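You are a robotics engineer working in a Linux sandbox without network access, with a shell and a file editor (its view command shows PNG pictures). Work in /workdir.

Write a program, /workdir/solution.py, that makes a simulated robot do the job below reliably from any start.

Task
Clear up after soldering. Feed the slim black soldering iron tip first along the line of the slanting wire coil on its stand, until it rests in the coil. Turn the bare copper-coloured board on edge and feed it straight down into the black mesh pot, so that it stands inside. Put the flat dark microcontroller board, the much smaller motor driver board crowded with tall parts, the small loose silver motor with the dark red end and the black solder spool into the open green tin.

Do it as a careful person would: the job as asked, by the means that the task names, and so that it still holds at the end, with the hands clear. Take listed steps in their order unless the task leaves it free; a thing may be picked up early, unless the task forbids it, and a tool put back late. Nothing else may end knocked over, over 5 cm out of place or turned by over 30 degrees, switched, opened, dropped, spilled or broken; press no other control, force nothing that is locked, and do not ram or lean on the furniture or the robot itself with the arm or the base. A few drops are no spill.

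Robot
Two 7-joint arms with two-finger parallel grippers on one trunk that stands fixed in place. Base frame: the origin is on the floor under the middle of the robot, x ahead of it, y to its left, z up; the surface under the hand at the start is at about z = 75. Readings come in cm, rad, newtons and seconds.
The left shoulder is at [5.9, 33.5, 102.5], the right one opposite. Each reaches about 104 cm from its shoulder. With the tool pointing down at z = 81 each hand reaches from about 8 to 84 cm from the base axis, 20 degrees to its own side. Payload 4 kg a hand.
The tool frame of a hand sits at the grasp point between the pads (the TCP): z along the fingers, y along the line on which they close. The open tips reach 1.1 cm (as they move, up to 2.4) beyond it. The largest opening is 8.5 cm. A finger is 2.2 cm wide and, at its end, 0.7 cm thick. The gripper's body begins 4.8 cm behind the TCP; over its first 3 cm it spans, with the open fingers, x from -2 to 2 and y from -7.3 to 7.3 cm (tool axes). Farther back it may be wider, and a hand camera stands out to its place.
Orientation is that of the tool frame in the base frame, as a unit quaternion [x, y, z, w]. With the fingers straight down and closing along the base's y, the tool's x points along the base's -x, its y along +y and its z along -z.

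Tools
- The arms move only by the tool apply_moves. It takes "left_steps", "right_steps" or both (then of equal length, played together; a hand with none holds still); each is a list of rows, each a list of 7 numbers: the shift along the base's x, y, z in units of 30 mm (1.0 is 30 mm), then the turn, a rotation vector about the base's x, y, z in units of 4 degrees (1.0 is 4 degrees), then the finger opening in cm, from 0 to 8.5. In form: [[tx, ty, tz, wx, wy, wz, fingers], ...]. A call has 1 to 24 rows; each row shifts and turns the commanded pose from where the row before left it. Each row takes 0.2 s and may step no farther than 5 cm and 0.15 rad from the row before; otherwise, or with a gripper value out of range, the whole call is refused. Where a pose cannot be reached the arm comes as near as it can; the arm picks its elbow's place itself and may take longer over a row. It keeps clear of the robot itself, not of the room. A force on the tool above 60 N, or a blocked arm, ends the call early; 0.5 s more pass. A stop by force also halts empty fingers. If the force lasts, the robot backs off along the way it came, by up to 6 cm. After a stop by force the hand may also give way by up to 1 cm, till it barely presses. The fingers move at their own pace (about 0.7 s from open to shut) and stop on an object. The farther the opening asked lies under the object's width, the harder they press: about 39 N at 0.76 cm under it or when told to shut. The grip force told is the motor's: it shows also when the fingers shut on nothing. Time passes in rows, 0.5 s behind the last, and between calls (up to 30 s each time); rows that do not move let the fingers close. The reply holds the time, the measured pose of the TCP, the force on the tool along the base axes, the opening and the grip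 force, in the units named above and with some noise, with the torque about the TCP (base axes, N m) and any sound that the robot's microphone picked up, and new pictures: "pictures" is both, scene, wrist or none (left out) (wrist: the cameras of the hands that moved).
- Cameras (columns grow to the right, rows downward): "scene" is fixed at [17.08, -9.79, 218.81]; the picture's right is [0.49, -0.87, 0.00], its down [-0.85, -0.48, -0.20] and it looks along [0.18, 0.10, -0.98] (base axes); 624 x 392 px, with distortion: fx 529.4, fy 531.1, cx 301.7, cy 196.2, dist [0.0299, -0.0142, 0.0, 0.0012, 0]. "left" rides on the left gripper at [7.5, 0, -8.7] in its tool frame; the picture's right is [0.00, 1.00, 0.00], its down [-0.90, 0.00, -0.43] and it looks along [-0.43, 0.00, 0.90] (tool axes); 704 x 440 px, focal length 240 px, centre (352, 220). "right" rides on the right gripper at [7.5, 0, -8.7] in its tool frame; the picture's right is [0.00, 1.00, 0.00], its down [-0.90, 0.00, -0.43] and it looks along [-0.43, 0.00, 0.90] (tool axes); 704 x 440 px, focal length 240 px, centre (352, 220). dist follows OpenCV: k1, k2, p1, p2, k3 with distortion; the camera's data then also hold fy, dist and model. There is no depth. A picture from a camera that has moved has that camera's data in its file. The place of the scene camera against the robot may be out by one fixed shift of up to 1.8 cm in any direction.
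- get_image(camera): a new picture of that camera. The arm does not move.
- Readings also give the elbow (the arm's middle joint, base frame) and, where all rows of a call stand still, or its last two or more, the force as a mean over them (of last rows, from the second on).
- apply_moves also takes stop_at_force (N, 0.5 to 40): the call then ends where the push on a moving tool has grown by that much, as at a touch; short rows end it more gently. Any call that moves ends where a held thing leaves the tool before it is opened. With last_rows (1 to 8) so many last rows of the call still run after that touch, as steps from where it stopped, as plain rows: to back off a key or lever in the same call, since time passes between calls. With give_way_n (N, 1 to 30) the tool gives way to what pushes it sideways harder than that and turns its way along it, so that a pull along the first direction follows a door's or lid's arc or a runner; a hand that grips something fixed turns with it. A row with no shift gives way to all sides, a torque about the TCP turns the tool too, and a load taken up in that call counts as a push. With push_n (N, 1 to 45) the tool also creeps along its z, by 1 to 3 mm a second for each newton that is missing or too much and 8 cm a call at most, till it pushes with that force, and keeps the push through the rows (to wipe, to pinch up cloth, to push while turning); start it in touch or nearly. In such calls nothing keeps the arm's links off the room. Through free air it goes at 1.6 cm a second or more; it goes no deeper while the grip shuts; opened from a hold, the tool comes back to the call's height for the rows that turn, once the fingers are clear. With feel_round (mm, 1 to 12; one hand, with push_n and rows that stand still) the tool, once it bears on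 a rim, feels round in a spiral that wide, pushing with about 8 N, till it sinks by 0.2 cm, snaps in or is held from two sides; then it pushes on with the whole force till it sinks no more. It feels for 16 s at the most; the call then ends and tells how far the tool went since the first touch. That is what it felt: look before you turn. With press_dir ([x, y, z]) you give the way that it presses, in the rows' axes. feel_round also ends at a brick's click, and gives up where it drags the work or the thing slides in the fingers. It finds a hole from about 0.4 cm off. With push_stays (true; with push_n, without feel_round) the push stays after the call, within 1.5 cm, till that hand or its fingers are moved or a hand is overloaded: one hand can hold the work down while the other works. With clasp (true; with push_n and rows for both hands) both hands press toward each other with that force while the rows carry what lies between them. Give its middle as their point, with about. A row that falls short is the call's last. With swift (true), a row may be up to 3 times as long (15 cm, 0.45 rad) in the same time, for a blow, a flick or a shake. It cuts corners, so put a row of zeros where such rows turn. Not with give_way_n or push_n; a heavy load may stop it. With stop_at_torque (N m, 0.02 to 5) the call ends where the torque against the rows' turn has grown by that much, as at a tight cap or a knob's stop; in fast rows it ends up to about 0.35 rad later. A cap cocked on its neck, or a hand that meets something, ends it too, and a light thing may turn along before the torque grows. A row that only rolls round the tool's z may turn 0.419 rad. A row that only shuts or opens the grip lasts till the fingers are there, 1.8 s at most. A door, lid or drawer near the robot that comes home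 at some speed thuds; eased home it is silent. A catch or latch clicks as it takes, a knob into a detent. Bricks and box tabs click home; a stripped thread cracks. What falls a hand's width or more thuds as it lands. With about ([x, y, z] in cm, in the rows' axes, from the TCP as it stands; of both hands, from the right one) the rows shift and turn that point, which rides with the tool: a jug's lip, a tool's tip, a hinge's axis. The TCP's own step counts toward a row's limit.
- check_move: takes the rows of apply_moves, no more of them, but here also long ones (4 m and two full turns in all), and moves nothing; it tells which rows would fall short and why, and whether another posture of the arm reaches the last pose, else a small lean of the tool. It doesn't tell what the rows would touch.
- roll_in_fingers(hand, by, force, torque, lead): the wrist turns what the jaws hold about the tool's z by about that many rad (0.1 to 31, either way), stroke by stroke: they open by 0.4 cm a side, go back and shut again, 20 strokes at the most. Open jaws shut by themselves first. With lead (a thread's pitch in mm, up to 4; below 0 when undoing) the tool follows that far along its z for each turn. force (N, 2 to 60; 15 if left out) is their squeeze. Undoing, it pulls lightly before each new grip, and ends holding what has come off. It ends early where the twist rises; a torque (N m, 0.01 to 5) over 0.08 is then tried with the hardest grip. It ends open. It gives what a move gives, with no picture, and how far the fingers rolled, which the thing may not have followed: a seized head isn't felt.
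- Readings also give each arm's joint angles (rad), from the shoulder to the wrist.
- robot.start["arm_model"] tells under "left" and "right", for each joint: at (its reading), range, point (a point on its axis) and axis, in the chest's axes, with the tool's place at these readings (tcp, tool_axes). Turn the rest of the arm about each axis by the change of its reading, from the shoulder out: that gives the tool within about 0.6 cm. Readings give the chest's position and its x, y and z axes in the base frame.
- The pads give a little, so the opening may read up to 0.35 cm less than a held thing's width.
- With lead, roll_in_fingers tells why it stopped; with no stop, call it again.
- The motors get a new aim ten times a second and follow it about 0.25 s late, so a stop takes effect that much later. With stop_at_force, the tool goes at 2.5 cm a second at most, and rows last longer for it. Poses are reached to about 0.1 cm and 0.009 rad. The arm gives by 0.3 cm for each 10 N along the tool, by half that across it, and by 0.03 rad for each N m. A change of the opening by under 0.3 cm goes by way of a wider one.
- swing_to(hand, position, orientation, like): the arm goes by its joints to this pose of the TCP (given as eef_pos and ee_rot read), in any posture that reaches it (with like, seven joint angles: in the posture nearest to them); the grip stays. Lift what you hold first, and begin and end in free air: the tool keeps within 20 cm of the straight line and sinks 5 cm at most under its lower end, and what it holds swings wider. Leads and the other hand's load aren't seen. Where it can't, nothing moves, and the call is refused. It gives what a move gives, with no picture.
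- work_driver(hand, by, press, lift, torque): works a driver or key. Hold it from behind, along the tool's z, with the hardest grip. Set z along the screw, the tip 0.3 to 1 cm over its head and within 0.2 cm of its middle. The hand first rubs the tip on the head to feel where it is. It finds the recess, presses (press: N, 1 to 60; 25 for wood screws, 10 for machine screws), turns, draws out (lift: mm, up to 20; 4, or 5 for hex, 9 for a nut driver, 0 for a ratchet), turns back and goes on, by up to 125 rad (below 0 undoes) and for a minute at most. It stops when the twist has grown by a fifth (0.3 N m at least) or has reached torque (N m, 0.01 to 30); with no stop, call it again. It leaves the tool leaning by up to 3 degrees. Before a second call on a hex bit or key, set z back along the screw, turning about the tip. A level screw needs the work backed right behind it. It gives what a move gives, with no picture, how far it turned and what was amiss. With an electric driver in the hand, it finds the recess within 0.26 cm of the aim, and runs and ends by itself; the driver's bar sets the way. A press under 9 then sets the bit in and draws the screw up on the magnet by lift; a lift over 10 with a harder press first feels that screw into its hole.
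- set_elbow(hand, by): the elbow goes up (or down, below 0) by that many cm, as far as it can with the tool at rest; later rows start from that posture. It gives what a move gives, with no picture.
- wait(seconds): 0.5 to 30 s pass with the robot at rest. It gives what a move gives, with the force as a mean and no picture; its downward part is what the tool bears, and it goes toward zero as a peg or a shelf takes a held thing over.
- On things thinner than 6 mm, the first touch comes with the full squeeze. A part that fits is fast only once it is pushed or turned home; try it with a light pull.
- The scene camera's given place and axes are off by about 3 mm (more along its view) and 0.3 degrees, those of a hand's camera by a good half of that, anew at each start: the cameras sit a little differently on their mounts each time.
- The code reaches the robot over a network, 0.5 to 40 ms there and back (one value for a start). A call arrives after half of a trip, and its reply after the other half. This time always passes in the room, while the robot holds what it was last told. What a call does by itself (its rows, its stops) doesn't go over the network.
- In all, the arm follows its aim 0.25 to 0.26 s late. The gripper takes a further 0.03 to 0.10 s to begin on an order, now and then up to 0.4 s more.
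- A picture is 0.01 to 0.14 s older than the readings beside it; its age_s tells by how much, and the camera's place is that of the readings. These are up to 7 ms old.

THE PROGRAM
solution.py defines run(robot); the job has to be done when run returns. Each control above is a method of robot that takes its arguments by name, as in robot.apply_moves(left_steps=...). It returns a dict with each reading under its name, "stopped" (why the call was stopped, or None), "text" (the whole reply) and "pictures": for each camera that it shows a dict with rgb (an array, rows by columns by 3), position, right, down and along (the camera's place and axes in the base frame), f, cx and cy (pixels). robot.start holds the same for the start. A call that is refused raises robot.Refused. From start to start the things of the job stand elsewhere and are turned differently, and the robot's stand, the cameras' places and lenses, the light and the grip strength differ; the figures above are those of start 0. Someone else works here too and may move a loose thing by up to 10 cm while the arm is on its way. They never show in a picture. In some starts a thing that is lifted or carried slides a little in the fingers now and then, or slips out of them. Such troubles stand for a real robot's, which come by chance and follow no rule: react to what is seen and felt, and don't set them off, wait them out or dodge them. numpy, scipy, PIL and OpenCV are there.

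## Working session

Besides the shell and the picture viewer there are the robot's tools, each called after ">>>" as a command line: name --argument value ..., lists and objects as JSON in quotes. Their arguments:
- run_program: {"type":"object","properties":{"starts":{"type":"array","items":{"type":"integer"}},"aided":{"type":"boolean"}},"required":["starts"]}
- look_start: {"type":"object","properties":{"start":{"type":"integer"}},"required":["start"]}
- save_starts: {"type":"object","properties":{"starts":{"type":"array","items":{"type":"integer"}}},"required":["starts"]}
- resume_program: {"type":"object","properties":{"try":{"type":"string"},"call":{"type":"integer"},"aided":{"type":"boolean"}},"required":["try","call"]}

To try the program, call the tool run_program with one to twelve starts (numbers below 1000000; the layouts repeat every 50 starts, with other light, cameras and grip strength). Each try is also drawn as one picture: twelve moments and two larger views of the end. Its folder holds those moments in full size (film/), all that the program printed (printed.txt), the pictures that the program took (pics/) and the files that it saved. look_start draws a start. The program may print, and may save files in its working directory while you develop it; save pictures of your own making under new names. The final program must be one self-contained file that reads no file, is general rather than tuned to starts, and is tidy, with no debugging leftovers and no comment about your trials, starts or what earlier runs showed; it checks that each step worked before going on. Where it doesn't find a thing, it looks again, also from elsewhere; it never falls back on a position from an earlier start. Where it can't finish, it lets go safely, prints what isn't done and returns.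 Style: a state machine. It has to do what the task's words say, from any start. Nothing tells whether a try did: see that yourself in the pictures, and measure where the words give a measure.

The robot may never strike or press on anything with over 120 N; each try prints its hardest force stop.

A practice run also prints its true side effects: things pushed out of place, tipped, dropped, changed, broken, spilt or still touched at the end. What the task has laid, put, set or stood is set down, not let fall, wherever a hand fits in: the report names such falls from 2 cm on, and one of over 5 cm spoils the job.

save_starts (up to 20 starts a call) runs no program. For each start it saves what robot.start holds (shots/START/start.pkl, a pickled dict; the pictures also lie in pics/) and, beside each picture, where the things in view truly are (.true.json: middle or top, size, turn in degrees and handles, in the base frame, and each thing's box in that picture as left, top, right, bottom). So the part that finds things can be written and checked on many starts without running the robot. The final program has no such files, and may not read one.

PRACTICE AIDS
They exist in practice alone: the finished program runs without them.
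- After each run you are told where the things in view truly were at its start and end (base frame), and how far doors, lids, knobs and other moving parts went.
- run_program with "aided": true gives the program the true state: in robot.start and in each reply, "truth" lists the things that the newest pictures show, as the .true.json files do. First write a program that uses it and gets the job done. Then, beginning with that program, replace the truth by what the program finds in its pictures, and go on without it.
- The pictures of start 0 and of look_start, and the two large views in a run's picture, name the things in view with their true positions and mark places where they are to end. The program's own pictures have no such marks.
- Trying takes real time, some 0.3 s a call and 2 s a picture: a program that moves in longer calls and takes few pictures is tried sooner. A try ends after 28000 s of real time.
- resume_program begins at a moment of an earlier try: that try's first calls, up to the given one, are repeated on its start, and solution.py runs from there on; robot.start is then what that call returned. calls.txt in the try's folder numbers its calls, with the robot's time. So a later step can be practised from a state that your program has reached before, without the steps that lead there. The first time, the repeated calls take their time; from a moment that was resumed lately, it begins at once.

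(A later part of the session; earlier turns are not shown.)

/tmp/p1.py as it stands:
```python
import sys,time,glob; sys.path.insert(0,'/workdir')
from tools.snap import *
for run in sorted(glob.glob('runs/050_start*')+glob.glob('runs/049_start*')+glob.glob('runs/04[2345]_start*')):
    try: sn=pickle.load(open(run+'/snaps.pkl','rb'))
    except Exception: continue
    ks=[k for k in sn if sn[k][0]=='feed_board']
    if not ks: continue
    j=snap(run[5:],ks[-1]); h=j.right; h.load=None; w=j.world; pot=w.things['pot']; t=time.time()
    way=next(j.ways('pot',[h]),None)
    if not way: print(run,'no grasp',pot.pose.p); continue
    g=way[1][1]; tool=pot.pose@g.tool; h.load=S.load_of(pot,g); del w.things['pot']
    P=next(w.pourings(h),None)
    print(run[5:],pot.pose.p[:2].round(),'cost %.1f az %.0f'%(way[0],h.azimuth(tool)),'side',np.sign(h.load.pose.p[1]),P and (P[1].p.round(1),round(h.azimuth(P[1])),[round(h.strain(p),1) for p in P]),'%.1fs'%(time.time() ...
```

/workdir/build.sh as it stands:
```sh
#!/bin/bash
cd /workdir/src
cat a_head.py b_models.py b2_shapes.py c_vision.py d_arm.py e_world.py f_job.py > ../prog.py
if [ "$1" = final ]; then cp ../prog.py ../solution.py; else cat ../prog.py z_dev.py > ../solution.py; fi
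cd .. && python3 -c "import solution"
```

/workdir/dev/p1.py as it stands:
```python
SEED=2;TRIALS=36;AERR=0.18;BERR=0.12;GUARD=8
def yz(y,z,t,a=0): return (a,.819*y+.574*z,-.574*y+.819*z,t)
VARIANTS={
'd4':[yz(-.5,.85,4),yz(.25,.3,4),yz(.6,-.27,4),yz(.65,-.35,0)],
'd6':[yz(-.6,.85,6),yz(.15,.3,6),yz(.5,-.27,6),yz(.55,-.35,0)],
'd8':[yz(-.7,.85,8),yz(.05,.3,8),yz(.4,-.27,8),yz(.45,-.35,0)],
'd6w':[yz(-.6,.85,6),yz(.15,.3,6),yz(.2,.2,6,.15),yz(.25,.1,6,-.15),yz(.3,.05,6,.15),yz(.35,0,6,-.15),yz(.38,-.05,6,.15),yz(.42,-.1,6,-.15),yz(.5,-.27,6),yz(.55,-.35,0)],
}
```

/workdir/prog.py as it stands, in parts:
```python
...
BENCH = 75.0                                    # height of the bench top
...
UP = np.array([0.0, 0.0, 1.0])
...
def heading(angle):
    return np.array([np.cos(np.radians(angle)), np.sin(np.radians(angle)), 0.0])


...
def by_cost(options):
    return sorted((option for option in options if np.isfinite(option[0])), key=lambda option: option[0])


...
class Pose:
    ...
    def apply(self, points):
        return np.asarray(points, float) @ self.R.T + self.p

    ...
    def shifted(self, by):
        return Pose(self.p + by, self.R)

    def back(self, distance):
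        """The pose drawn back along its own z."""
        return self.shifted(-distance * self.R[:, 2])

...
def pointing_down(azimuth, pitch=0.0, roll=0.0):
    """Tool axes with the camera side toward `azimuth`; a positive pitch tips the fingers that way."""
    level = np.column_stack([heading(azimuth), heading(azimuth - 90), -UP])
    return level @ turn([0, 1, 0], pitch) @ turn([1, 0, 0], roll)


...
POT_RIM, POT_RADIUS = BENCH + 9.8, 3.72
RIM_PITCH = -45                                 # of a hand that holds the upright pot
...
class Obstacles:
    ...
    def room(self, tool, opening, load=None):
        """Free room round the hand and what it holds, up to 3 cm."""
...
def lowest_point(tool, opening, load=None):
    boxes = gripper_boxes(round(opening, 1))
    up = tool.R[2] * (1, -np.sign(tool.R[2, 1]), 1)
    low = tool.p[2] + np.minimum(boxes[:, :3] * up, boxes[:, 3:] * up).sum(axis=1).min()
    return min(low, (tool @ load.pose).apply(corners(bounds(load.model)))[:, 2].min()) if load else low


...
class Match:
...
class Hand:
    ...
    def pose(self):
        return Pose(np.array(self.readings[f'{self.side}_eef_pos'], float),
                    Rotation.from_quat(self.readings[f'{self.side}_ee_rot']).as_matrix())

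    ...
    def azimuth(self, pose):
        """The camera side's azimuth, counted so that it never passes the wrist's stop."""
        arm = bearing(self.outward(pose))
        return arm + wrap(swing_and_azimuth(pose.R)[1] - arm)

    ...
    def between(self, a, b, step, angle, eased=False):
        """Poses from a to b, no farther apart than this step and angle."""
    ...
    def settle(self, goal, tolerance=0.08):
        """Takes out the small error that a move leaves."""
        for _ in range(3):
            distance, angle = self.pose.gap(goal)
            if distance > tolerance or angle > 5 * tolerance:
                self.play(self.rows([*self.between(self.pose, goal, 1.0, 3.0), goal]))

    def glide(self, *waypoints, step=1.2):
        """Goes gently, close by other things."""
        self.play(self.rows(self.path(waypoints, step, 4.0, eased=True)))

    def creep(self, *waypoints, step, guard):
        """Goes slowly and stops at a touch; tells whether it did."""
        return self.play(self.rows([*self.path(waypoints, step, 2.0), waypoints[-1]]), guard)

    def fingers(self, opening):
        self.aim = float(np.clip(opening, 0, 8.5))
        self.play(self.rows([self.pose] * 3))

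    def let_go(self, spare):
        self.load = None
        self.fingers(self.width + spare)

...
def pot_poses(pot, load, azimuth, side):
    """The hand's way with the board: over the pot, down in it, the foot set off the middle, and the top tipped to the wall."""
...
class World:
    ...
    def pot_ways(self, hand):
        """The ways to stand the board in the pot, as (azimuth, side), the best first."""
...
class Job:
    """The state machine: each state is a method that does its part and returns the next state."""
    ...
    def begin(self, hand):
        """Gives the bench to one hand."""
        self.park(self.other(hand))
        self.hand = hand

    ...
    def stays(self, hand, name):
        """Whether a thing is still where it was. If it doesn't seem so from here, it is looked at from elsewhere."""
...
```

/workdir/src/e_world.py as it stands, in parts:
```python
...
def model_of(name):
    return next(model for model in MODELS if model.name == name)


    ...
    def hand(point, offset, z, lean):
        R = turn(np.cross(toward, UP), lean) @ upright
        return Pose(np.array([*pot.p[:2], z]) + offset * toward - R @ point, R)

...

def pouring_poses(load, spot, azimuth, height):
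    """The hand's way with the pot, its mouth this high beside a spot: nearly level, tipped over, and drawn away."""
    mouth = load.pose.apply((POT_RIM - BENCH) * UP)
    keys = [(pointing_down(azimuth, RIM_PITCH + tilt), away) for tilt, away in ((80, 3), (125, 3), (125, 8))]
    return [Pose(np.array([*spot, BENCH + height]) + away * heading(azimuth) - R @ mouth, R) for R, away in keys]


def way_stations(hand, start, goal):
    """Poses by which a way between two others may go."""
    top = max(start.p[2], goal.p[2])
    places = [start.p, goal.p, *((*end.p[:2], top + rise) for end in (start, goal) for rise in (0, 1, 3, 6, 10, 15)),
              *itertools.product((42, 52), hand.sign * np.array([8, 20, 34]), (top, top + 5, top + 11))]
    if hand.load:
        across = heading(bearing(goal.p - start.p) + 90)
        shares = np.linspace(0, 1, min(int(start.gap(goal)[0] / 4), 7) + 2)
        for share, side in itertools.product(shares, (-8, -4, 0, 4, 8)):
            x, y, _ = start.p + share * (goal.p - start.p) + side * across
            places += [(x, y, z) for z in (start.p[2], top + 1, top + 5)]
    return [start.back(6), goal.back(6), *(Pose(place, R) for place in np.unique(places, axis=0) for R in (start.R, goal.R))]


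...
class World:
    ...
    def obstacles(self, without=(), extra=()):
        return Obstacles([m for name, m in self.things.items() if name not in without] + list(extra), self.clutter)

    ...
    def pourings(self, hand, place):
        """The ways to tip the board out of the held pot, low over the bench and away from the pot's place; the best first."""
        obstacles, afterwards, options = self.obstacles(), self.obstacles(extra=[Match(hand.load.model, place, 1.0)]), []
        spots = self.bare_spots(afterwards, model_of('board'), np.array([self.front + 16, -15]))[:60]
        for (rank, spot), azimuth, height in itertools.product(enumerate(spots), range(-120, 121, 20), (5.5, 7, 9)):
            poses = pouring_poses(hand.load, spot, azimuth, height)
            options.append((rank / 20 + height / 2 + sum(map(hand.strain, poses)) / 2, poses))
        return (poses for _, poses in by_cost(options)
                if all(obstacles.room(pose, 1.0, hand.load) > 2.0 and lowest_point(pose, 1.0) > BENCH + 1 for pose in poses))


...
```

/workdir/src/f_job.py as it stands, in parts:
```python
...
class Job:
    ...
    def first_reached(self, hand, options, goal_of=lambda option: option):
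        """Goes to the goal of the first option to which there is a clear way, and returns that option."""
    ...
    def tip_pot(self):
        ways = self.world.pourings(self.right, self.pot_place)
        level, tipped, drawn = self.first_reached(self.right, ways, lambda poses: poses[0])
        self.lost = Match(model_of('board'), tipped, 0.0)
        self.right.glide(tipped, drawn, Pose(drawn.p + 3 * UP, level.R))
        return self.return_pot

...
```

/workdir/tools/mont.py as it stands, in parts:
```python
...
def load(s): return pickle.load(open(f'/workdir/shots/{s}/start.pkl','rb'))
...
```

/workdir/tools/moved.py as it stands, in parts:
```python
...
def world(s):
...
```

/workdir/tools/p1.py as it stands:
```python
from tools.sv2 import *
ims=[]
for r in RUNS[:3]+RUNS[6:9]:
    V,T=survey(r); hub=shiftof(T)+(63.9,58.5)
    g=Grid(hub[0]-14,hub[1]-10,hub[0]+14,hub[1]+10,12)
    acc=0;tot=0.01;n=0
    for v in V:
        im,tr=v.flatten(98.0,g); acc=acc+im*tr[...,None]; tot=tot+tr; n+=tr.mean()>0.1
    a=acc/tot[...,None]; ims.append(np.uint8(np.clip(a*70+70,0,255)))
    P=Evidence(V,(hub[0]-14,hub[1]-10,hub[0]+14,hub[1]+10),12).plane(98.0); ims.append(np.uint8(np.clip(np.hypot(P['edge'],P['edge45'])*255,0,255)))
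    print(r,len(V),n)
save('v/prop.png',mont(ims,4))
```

View /workdir/runs/051_start354/film.png

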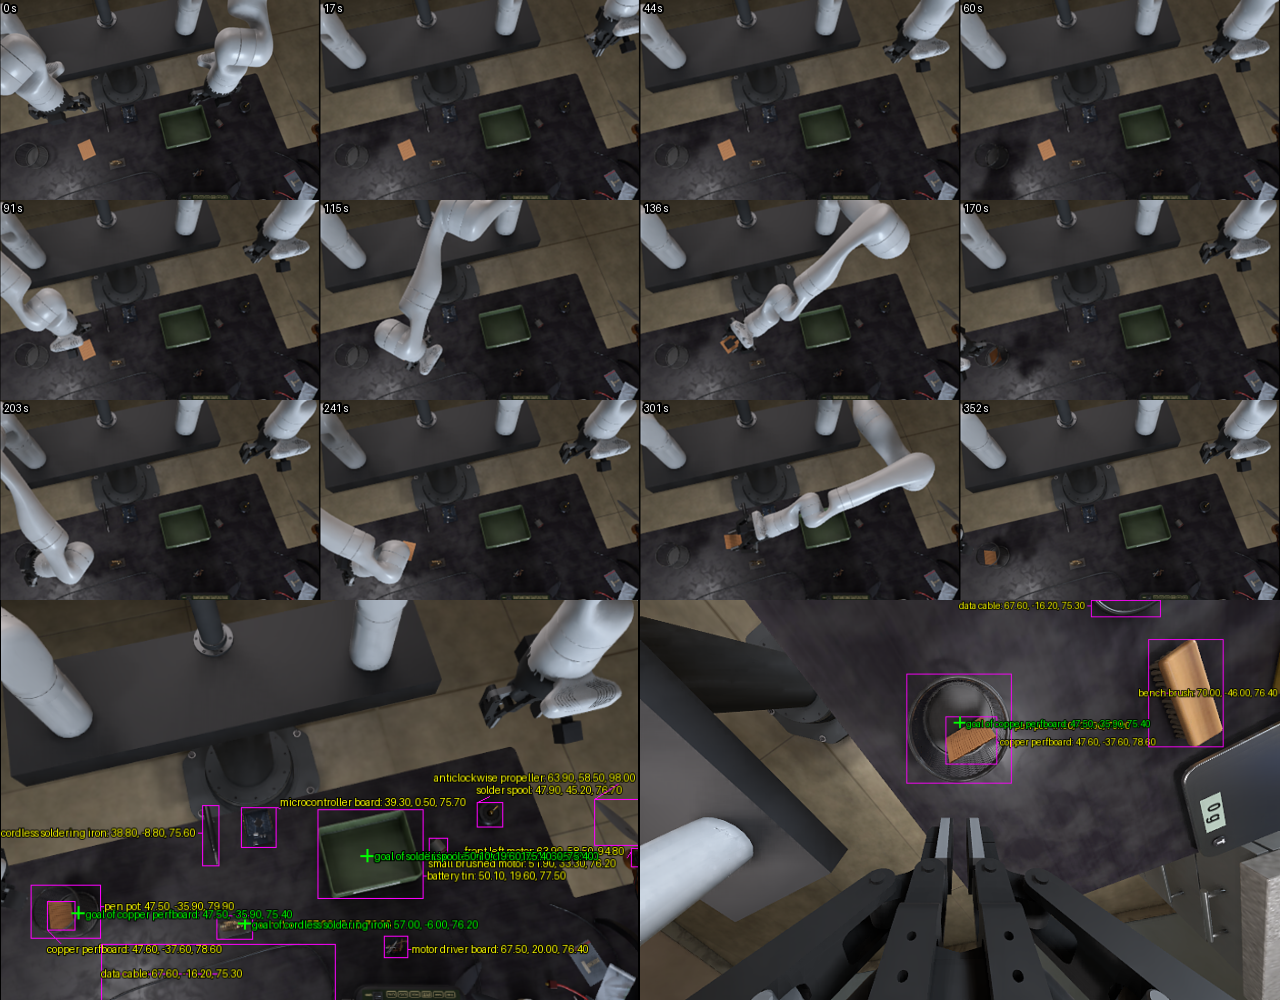

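```bash
cd /workdir; sed -n 175,192p runs/051_start354/calls.txt; cat > /tmp/q.py <<'EOF'
import pickle,numpy as np
from scipy.spatial.transform import Rotation as R
for n,h,q,p,r in pickle.load(open('runs/051_start354/qs.pkl','rb')):
    if h=='right' and 175<=n<=186: print(n,np.round(q,2),p,R.from_quat(r).as_matrix()[:,2].round(2))
EOF
python3 /tmp/q.py; uptime; ps aux --sort=-%cpu | head -4 | cut -c1-150
```

```text
175 206.6 s apply_moves
176 208.3 s apply_moves
177 208.8 s check_move
178 214.1 s apply_moves
179 218.0 s apply_moves
180 224.3 s apply_moves
181 228.2 s apply_moves
182 228.6 s check_move
183 234.0 s apply_moves
184 236.5 s apply_moves
185 237.4 s apply_moves
186 238.3 s apply_moves
187 239.3 s apply_moves
188 241.2 s apply_moves
189 243.8 s apply_moves
190 245.1 s apply_moves
191 247.6 s apply_moves
192 247.6 s check_move
175 [ 0.24  0.88 -0.16  1.48  0.73  1.41  0.56] [51.44, -36.3, 85.59] [-0.19 -0.68 -0.71]
176 [ 0.24  0.81 -0.16  1.46  0.71  1.48  0.61] [51.44, -36.34, 89.63] [-0.2  -0.68 -0.71]
178 [ 0.73  0.45  0.22  2.16  0.94  0.47 -1.46] [48.33, -23.44, 86.72] [ 0.43 -0.28 -0.86]
179 [ 0.79  0.62  0.35  2.26  1.95  0.28 -2.81] [50.96, -22.32, 81.48] [ 0.54 -0.2  -0.82]
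180 [ 0.22  1.26 -0.64  2.28  2.24  1.88 -2.97] [55.85, -23.51, 81.1] [ 0.88 -0.33 -0.34]
181 [-0.32  0.87 -1.08  1.96  1.49  1.04 -1.88] [55.89, -23.53, 84.11] [ 0.4  -0.15 -0.91]
183 [-0.21  0.99 -1.08  1.54  1.16  1.75 -0.18] [52.57, -33.19, 89.48] [-0.05 -0.57 -0.82]
184 [-0.08  0.96 -0.79  1.44  1.04  1.78  0.37] [51.58, -36.36, 89.62] [-0.19 -0.68 -0.71]
185 [-0.08  0.96 -0.79  1.45  1.04  1.77  0.36] [51.41, -36.19, 89.56] [-0.19 -0.68 -0.71]
186 [-0.09  0.96 -0.79  1.44  1.03  1.77  0.37] [51.38, -36.33, 89.66] [-0.2  -0.67 -0.71]
 12:58:48 up  1:25,  0 users,  load average: 0.45, 0.14, 0.17
USER       PID %CPU %MEM    VSZ   RSS TTY      STAT START   TIME COMMAND
root         1  0.9  0.3  66996 14664 ?        S<Ll 11:32   0:51 /process_api --firecracker-init --addr 0.0.0.0:2024 --max-ws-buffer-size 32768 --bloc
root       433  0.3  0.0      0     0 ?        I    11:33   0:19 [kdamond.0]
```

```bash
cd /workdir; cat > /tmp/e5.py <<'EOF'
from tools.ed import *
sub('e_world.py','''((80, 3), (125, 3), (125, 8))''','''((80, 3), (122, 3), (122, 7))''')
sub('e_world.py','''            options.append((rank / 20 + height / 2 + sum(map(hand.strain, poses)) / 2, poses))
        return (poses for _, poses in by_cost(options)
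                if all(obstacles.room(pose, 1.0, hand.load) > 2.0 and lowest_point(pose, 1.0) > BENCH + 1 for pose in poses))''','''            swing = abs(azimuth - hand.azimuth(hand.pose))
            options.append((rank / 20 + height / 2 + swing / 30 + sum(map(hand.strain, poses)) / 2, poses))
        return (poses for _, poses in by_cost(options) if min(obstacles.room(pose, 1.0, hand.load) for pose in poses) > 2.0)''')
EOF
python3 -c "exec(open('/tmp/e5.py').read())"; ./build.sh; sed -i 's/w.pourings(h)/w.pourings(h,pot.pose)/; s/for p in P\])/for p in P],round(S.lowest_point(P[1],0.7),1),round(S.lowest_point(P[0],0.7,h.load),1))/' /tmp/p1.py; python3 /tmp/p1.py | sed 's/array//; s/np.float64//g' | cut -c1-150 | head -40
```

```text
042_start112 [ 56. -47.] cost 0.5 az 78 side -1.0 (([ 48.4, -26.1,  80.8]), -20, [0.0, 0.0, 0.0], (77.2), (74.0)) 0.6s
042_start113 [ 60. -36.] cost 0.5 az 91 side -1.0 (([ 54.4, -22.1,  80.8]), -20, [0.0, 0.0, 0.0], (77.2), (74.9)) 0.6s
042_start118 [ 61. -45.] cost 0.5 az 79 side 1.0 (([ 61.8, -16.3,  80.8]), 0, [0.3, 0.0, 0.0], (77.2), (74.0)) 0.6s
042_start119 [ 51. -25.] cost 0.5 az 94 side -1.0 (([61.8, -7.7, 82.3]), 0, [0.0, 0.0, 0.0], (78.7), (76.4)) 0.6s
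042_start121 [ 66. -18.] cost 0.5 az 123 side 1.0 (([65.8,  5.7, 84.3]), 0, [0.0, 0.0, 0.0], (80.7), (76.9)) 0.7s
042_start122 [ 58. -45.] cost 0.5 az 77 side 1.0 (([ 51.8, -16.3,  80.8]), 0, [0.0, 0.3, 0.1], (77.2), (74.0)) 0.6s
042_start123 [ 46. -42.] cost 0.5 az 61 side 1.0 (([ 51.8, -18.3,  80.8]), 0, [0.0, 0.6, 0.3], (77.2), (73.4)) 0.6s
042_start124 [ 46. -19.] cost 0.5 az 105 side -1.0 (([ 57.8, -17.7,  80.8]), 0, [0.2, 0.1, 0.0], (77.2), (74.0)) 0.6s
042_start125 [ 51. -47.] cost 0.5 az 61 side 1.0 (([ 51. , -21.1,  80.8]), -20, [0.0, 0.0, 0.0], (77.2), (73.4)) 0.6s
042_start126 [ 55. -46.] cost 0.5 az 65 side 1.0 (([ 61.8, -16.3,  80.8]), 0, [0.3, 0.0, 0.0], (77.2), (73.4)) 0.6s
043_start127 [ 54. -34.] cost 0.5 az 77 side 1.0 (([ 55.8, -16.3,  80.8]), 0, [0.1, 0.1, 0.0], (77.2), (74.0)) 0.6s
043_start128 [ 53. -31.] cost 0.5 az 79 side 1.0 (([ 55. , -13.1,  80.8]), -20, [0.0, 0.0, 0.0], (77.2), (74.0)) 0.6s
043_start130 [ 52. -15.] cost 0.5 az 105 side 1.0 (([46.4,  4.1, 80.8]), 20, [0.1, 0.0, 0.0], (77.2), (74.0)) 0.6s
043_start131 [ 56. -43.] cost 0.5 az 79 side -1.0 (([ 59.8, -19.7,  80.8]), 0, [0.3, 0.1, 0.0], (77.2), (74.0)) 0.6s
043_start133 [ 62. -53.] cost 0.5 az 77 side 1.0 (([ 55.8, -20.3,  80.8]), 0, [0.1, 0.6, 0.2], (77.2), (74.0)) 0.7s
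043_start134 [ 61. -46.] cost 0.5 az 77 side 1.0 (([ 51. , -17.1,  80.8]), -20, [0.0, 0.0, 0.0], (77.2), (74.0)) 0.7s
043_start135 [ 46. -47.] cost 0.5 az 53 side 1.0 (([ 55.8, -16.3,  80.8]), 0, [0.1, 0.1, 0.0], (77.2), (73.4)) 0.6s
043_start136 [ 59. -50.] cost 0.5 az 77 side 1.0 (([ 61.8, -10.3,  80.8]), 0, [0.1, 0.0, 0.0], (77.2), (74.0)) 0.6s
043_start137 [ 64. -23.] cost 0.5 az 110 side 1.0 (([ 55. , -17.1,  80.8]), -20, [0.0, 0.0, 0.0], (77.2), (74.0)) 0.6s
043_start138 [ 51. -43.] cost 0.5 az 65 side 1.0 (([ 61.8, -16.3,  80.8]), 0, [0.3, 0.0, 0.0], (77.2), (73.4)) 0.6s
044_start129 [ 70. -55.] cost 0.5 az 92 side 1.0 (([ 61.8, -16.3,  80.8]), 0, [0.3, 0.0, 0.0], (77.2), (74.9)) 0.6s
044_start130 [ 52. -15.] cost 0.5 az 109 side -1.0 (([49. , -2.9, 80.8]), 20, [0.1, 0.4, 0.0], (77.2), (74.0)) 0.7s
044_start132 [ 52. -31.] cost 0.5 az 78 side 1.0 (([ 47. , -19.1,  80.8]), -20, [0.0, 0.0, 0.0], (77.2), (74.0)) 0.6s
044_start139 [ 68. -49.] cost 0.5 az 92 side 1.0 (([ 61.8, -16.3,  80.8]), 0, [0.3, 0.0, 0.0], (77.2), (74.9)) 0.6s
044_start150 [ 56. -43.] cost 0.5 az 79 side -1.0 (([ 54.4, -26.1,  80.8]), -20, [0.0, 0.0, 0.0], (77.2), (74.0)) 0.6s
044_start151 [ 56. -51.] cost 0.5 az 63 side 1.0 (([ 61.8, -16.3,  80.8]), 0, [0.3, 0.0, 0.0], (77.2), (73.4)) 0.6s
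044_start152 [ 39. -48.] cost 0.5 az 48 side -1.0 (([ 50.4, -22.1,  80.8]), -20, [0.0, 0.0, 0.0], (77.2), (73.2)) 0.6s
044_start153 [ 57. -52.] cost 0.5 az 65 side 1.0 (([ 57.8, -12.3,  80.8]), 0, [0.1, 0.0, 0.0], (77.2), (73.4)) 0.6s
044_start154 [ 48. -36.] cost 0.5 az 77 side -1.0 (([ 50.4, -22.1,  80.8]), -20, [0.0, 0.0, 0.0], (77.2), (74.0)) 0.6s
044_start156 [ 55. -32.] cost 0.5 az 91 side -1.0 (([ 57.8, -17.7,  80.8]), 0, [0.2, 0.1, 0.0], (77.2), (74.9)) 0.6s
045_start200 [ 57. -43.] cost 0.5 az 76 side 1.0 (([ 55.8, -22.3,  80.8]), 0, [0.1, 0.8, 0.4], (77.2), (74.0)) 0.6s
045_start202 [ 39. -48.] cost 0.5 az 50 side -1.0 (([ 50.4, -22.1,  80.8]), -20, [0.0, 0.0, 0.0], (77.2), (73.2)) 0.6s
045_start207 [ 56. -51.] cost 0.5 az 63 side 1.0 (([ 61.8, -16.3,  80.8]), 0, [0.3, 0.0, 0.0], (77.2), (73.4)) 0.6s
045_start208 [ 53. -42.] cost 0.5 az 78 side -1.0 (([ 54.4, -22.1,  80.8]), -20, [0.0, 0.0, 0.0], (77.2), (74.0)) 0.6s
045_start211 [ 70. -42.] cost 0.5 az 93 side 1.0 (([ 65.8, -24.3,  80.8]), 0, [0.6, 0.0, 0.0], (77.2), (74.9)) 0.6s
045_start214 [ 56. -28.] cost 0.5 az 92 side -1.0 (([ 58.4, -20.1,  80.8]), -20, [0.0, 0.0, 0.0], (77.2), (74.9)) 0.6s
045_start222 [ 57. -45.] cost 0.5 az 77 side 1.0 (([ 51.8, -16.3,  80.8]), 0, [0.0, 0.3, 0.1], (77.2), (74.0)) 0.7s
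045_start229 [ 70. -55.] cost 0.5 az -131 side -1.0 (([ 63.8, -23.7,  80.8]), 0, [0.5, 0.0, 0.0], (77.2), (73.2)) 0.7s
045_start230 [ 52. -15.] cost 0.5 az 107 side -1.0 (([49. , -2.9, 80.8]), 20, [0.1, 0.4, 0.0], (77.2), (74.0)) 0.6s
045_start237 [ 64. -23.] cost 0.5 az 107 side 1.0 (([ 55. , -17.1,  80.8]), -20, [0.0, 0.0, 0.0], (77.2), (74.0)) 0.6s
```

```bash
cd /workdir; cat > /tmp/e6.py <<'EOF'
from tools.ed import *
between('e_world.py','''def pouring_poses(''','''def way_stations(''','''def pouring_poses(load, spot, azimuth, height):
    """The hand's way with the pot: nearly level, tipped over with its mouth this high by a spot, drawn away, and raised."""
    def hand(tilt, away, rise):
        R = pointing_down(azimuth, RIM_PITCH + tilt)
        mouth = np.array([*spot, BENCH + height + rise]) + away * heading(azimuth)
        return Pose(mouth - R @ load.pose.apply((POT_RIM - BENCH) * UP), R)

    return hand(80, 3, 4.5), hand(122, 3, 0), hand(122, 7, 0), hand(80, 7, 4.5)


''')
sub('f_job.py','''        ways = self.world.pourings(self.right, self.pot_place)
        level, tipped, drawn = self.first_reached(self.right, ways, lambda poses: poses[0])
        self.lost = Match(model_of('board'), tipped, 0.0)
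        self.right.glide(tipped, drawn, Pose(drawn.p + 3 * UP, level.R))''','''        _, tipped, *away = self.first_reached(self.right, self.world.pourings(self.right, self.pot_place), lambda poses: poses[0])
        self.lost = Match(model_of('board'), tipped, 0.0)
        self.right.glide(tipped)
        self.right.glide(*away)''')
EOF
python3 -c "exec(open('/tmp/e6.py').read())"; ./build.sh; sed -i "s/    P=next(w.pourings/    put(h,tool); P=next(w.pourings/" /tmp/p1.py; grep -n "def put" -A4 tools/plan.py; python3 /tmp/p1.py | sed 's/array//; s/np.float64//g; s/cost 0.5//' | cut -c1-150 | awk 'NR%3==0' | head -20
```

```text
8:def put(h,p): h.readings[h.side+'_eef_pos']=p.p; h.readings[h.side+'_ee_rot']=Rotation.from_matrix(p.R).as_quat()
9-def desc(h,g,m):
10-    t=m.pose@g.tool; return f'{h.side[0]}{h.azimuth(t):.0f} p{np.degrees(np.arcsin(t.R[2,0])):.0f} r{np.degrees(np.arcsin(t.R[2,1])):.0f}'+(f' w{g.width}' if g.cost>=1.5 else '')
11-def clutter():
12-    c,_=pickle.load(open('runs/026_start4/clutter.pkl','rb')); c=c[cKDTree(c).query_ball_point(c,3.0,return_length=True)>20]
042_start118 [ 61. -45.]  az 79 side 1.0 (([ 54.7, -13.6,  80.8]), 80, [0.0, 0.0, 0.0, 0.0], (77.2), (78.5)) 0.8s
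042_start122 [ 58. -45.]  az 77 side 1.0 (([ 44.7, -13.6,  80.8]), 80, [0.0, 0.1, 0.0, 0.0], (77.2), (78.5)) 0.9s
042_start125 [ 51. -47.]  az 61 side 1.0 (([ 38.7, -13.6,  80.8]), 80, [0.0, 0.2, 0.0, 0.0], (77.2), (77.9)) 1.0s
043_start128 [ 53. -31.]  az 79 side 1.0 (([ 48.7, -13.6,  80.8]), 80, [0.0, 0.1, 0.0, 0.0], (77.2), (78.5)) 0.8s
043_start133 [ 62. -53.]  az 77 side 1.0 (([ 48.7, -19.6,  80.8]), 80, [0.0, 0.2, 0.1, 0.0], (77.2), (78.5)) 0.8s
043_start136 [ 59. -50.]  az 77 side 1.0 (([ 54.7, -13.6,  80.8]), 80, [0.0, 0.0, 0.0, 0.0], (77.2), (78.5)) 0.8s
044_start129 [ 70. -55.]  az 92 side 1.0 (([ 54.7, -11.6,  80.8]), 80, [0.0, 0.0, 0.0, 0.0], (77.2), (79.4)) 0.8s
044_start139 [ 68. -49.]  az 92 side 1.0 (([ 54.7, -13.6,  80.8]), 80, [0.0, 0.0, 0.0, 0.0], (77.2), (79.4)) 0.8s
044_start152 [ 39. -48.]  az 48 side -1.0 (([ 48.1, -16.3,  80.8]), 60, [0.0, 0.0, 0.0, 0.0], (77.2), (77.7)) 0.8s
044_start156 [ 55. -32.]  az 91 side -1.0 (([ 56. , -14.8,  80.8]), 80, [0.0, 0.1, 0.0, 0.0], (77.2), (79.4)) 0.8s
045_start207 [ 56. -51.]  az 63 side 1.0 (([ 54.7, -13.6,  80.8]), 80, [0.0, 0.0, 0.0, 0.0], (77.2), (77.9)) 0.8s
045_start214 [ 56. -28.]  az 92 side -1.0 (([ 58. , -12.8,  80.8]), 80, [0.0, 0.0, 0.0, 0.0], (77.2), (79.4)) 0.8s
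045_start230 [ 52. -15.]  az 107 side -1.0 (([49.3, -1.6, 80.8]), 100, [0.0, 0.1, 0.0, 0.0], (77.2), (78.5)) 0.8s
049_start251 [ 56. -51.]  az 77 side -1.0 (([ 60. , -16.8,  80.8]), 80, [0.0, 0.1, 0.0, 0.0], (77.2), (78.5)) 0.8s
049_start259 [ 61. -20.]  az 108 side 1.0 (([ 48. , -10.8,  80.8]), 100, [0.0, 0.3, 0.2, 0.0], (77.2), (78.5)) 0.8s
049_start270 [ 61. -52.]  az 79 side 1.0 (([ 54.7, -21.6,  80.8]), 80, [0.0, 0.2, 0.1, 0.0], (77.2), (78.5)) 0.8s
050_start351 [ 56. -51.]  az 63 side 1.0 (([ 54.7, -15.6,  80.8]), 80, [0.0, 0.1, 0.0, 0.0], (77.2), (77.9)) 0.9s
050_start356 [ 55. -32.]  az 91 side -1.0 (([ 59.3, -13.6,  80.8]), 100, [0.1, 0.3, 0.3, 0.0], (77.2), (79.4)) 0.8s
050_start360 [ 61. -21.]  az 105 side 1.0 (([ 48.7, -13.6,  80.8]), 80, [0.0, 0.1, 0.0, 0.0], (77.2), (78.5)) 0.7s
050_start365 [ 57. -30.]  az 92 side -1.0 (([ 62. , -12.8,  80.8]), 80, [0.0, 0.0, 0.0, 0.0], (77.2), (79.4)) 0.8s
```

```bash
cd /workdir; cp dev/z_dev_plain.py src/z_dev.py
cat >> src/z_dev.py <<'EOF'

_feed0=Job.feed_board
def _feed(self):
    if getattr(self,'_dropped',0): return _feed0(self)
    hand=self.right; self.begin(hand)
    for _ in range(4):
        way = self.first_reached(hand, self.world.pot_ways(hand), lambda w: pot_poses(self.world.things['pot'].pose, hand.load, *w)[0])
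        if self.stays(hand, 'pot'): break
    over, inside, footed, tipped = pot_poses(self.world.things['pot'].pose, hand.load, *way)
    hand.settle(over.back(-0.5))
    hand.creep(over.shifted(-2*UP),step=0.5,guard=2.0)
    self._dropped=1
    hand.let_go(0.64); hand.fingers(0.8)
    hand.glide(over.shifted(2*UP))
    return self.check_board
Job.feed_board=_feed
EOF
./build.sh; cp prog.py dev/prog_052.py
```

```text
(no output)
```

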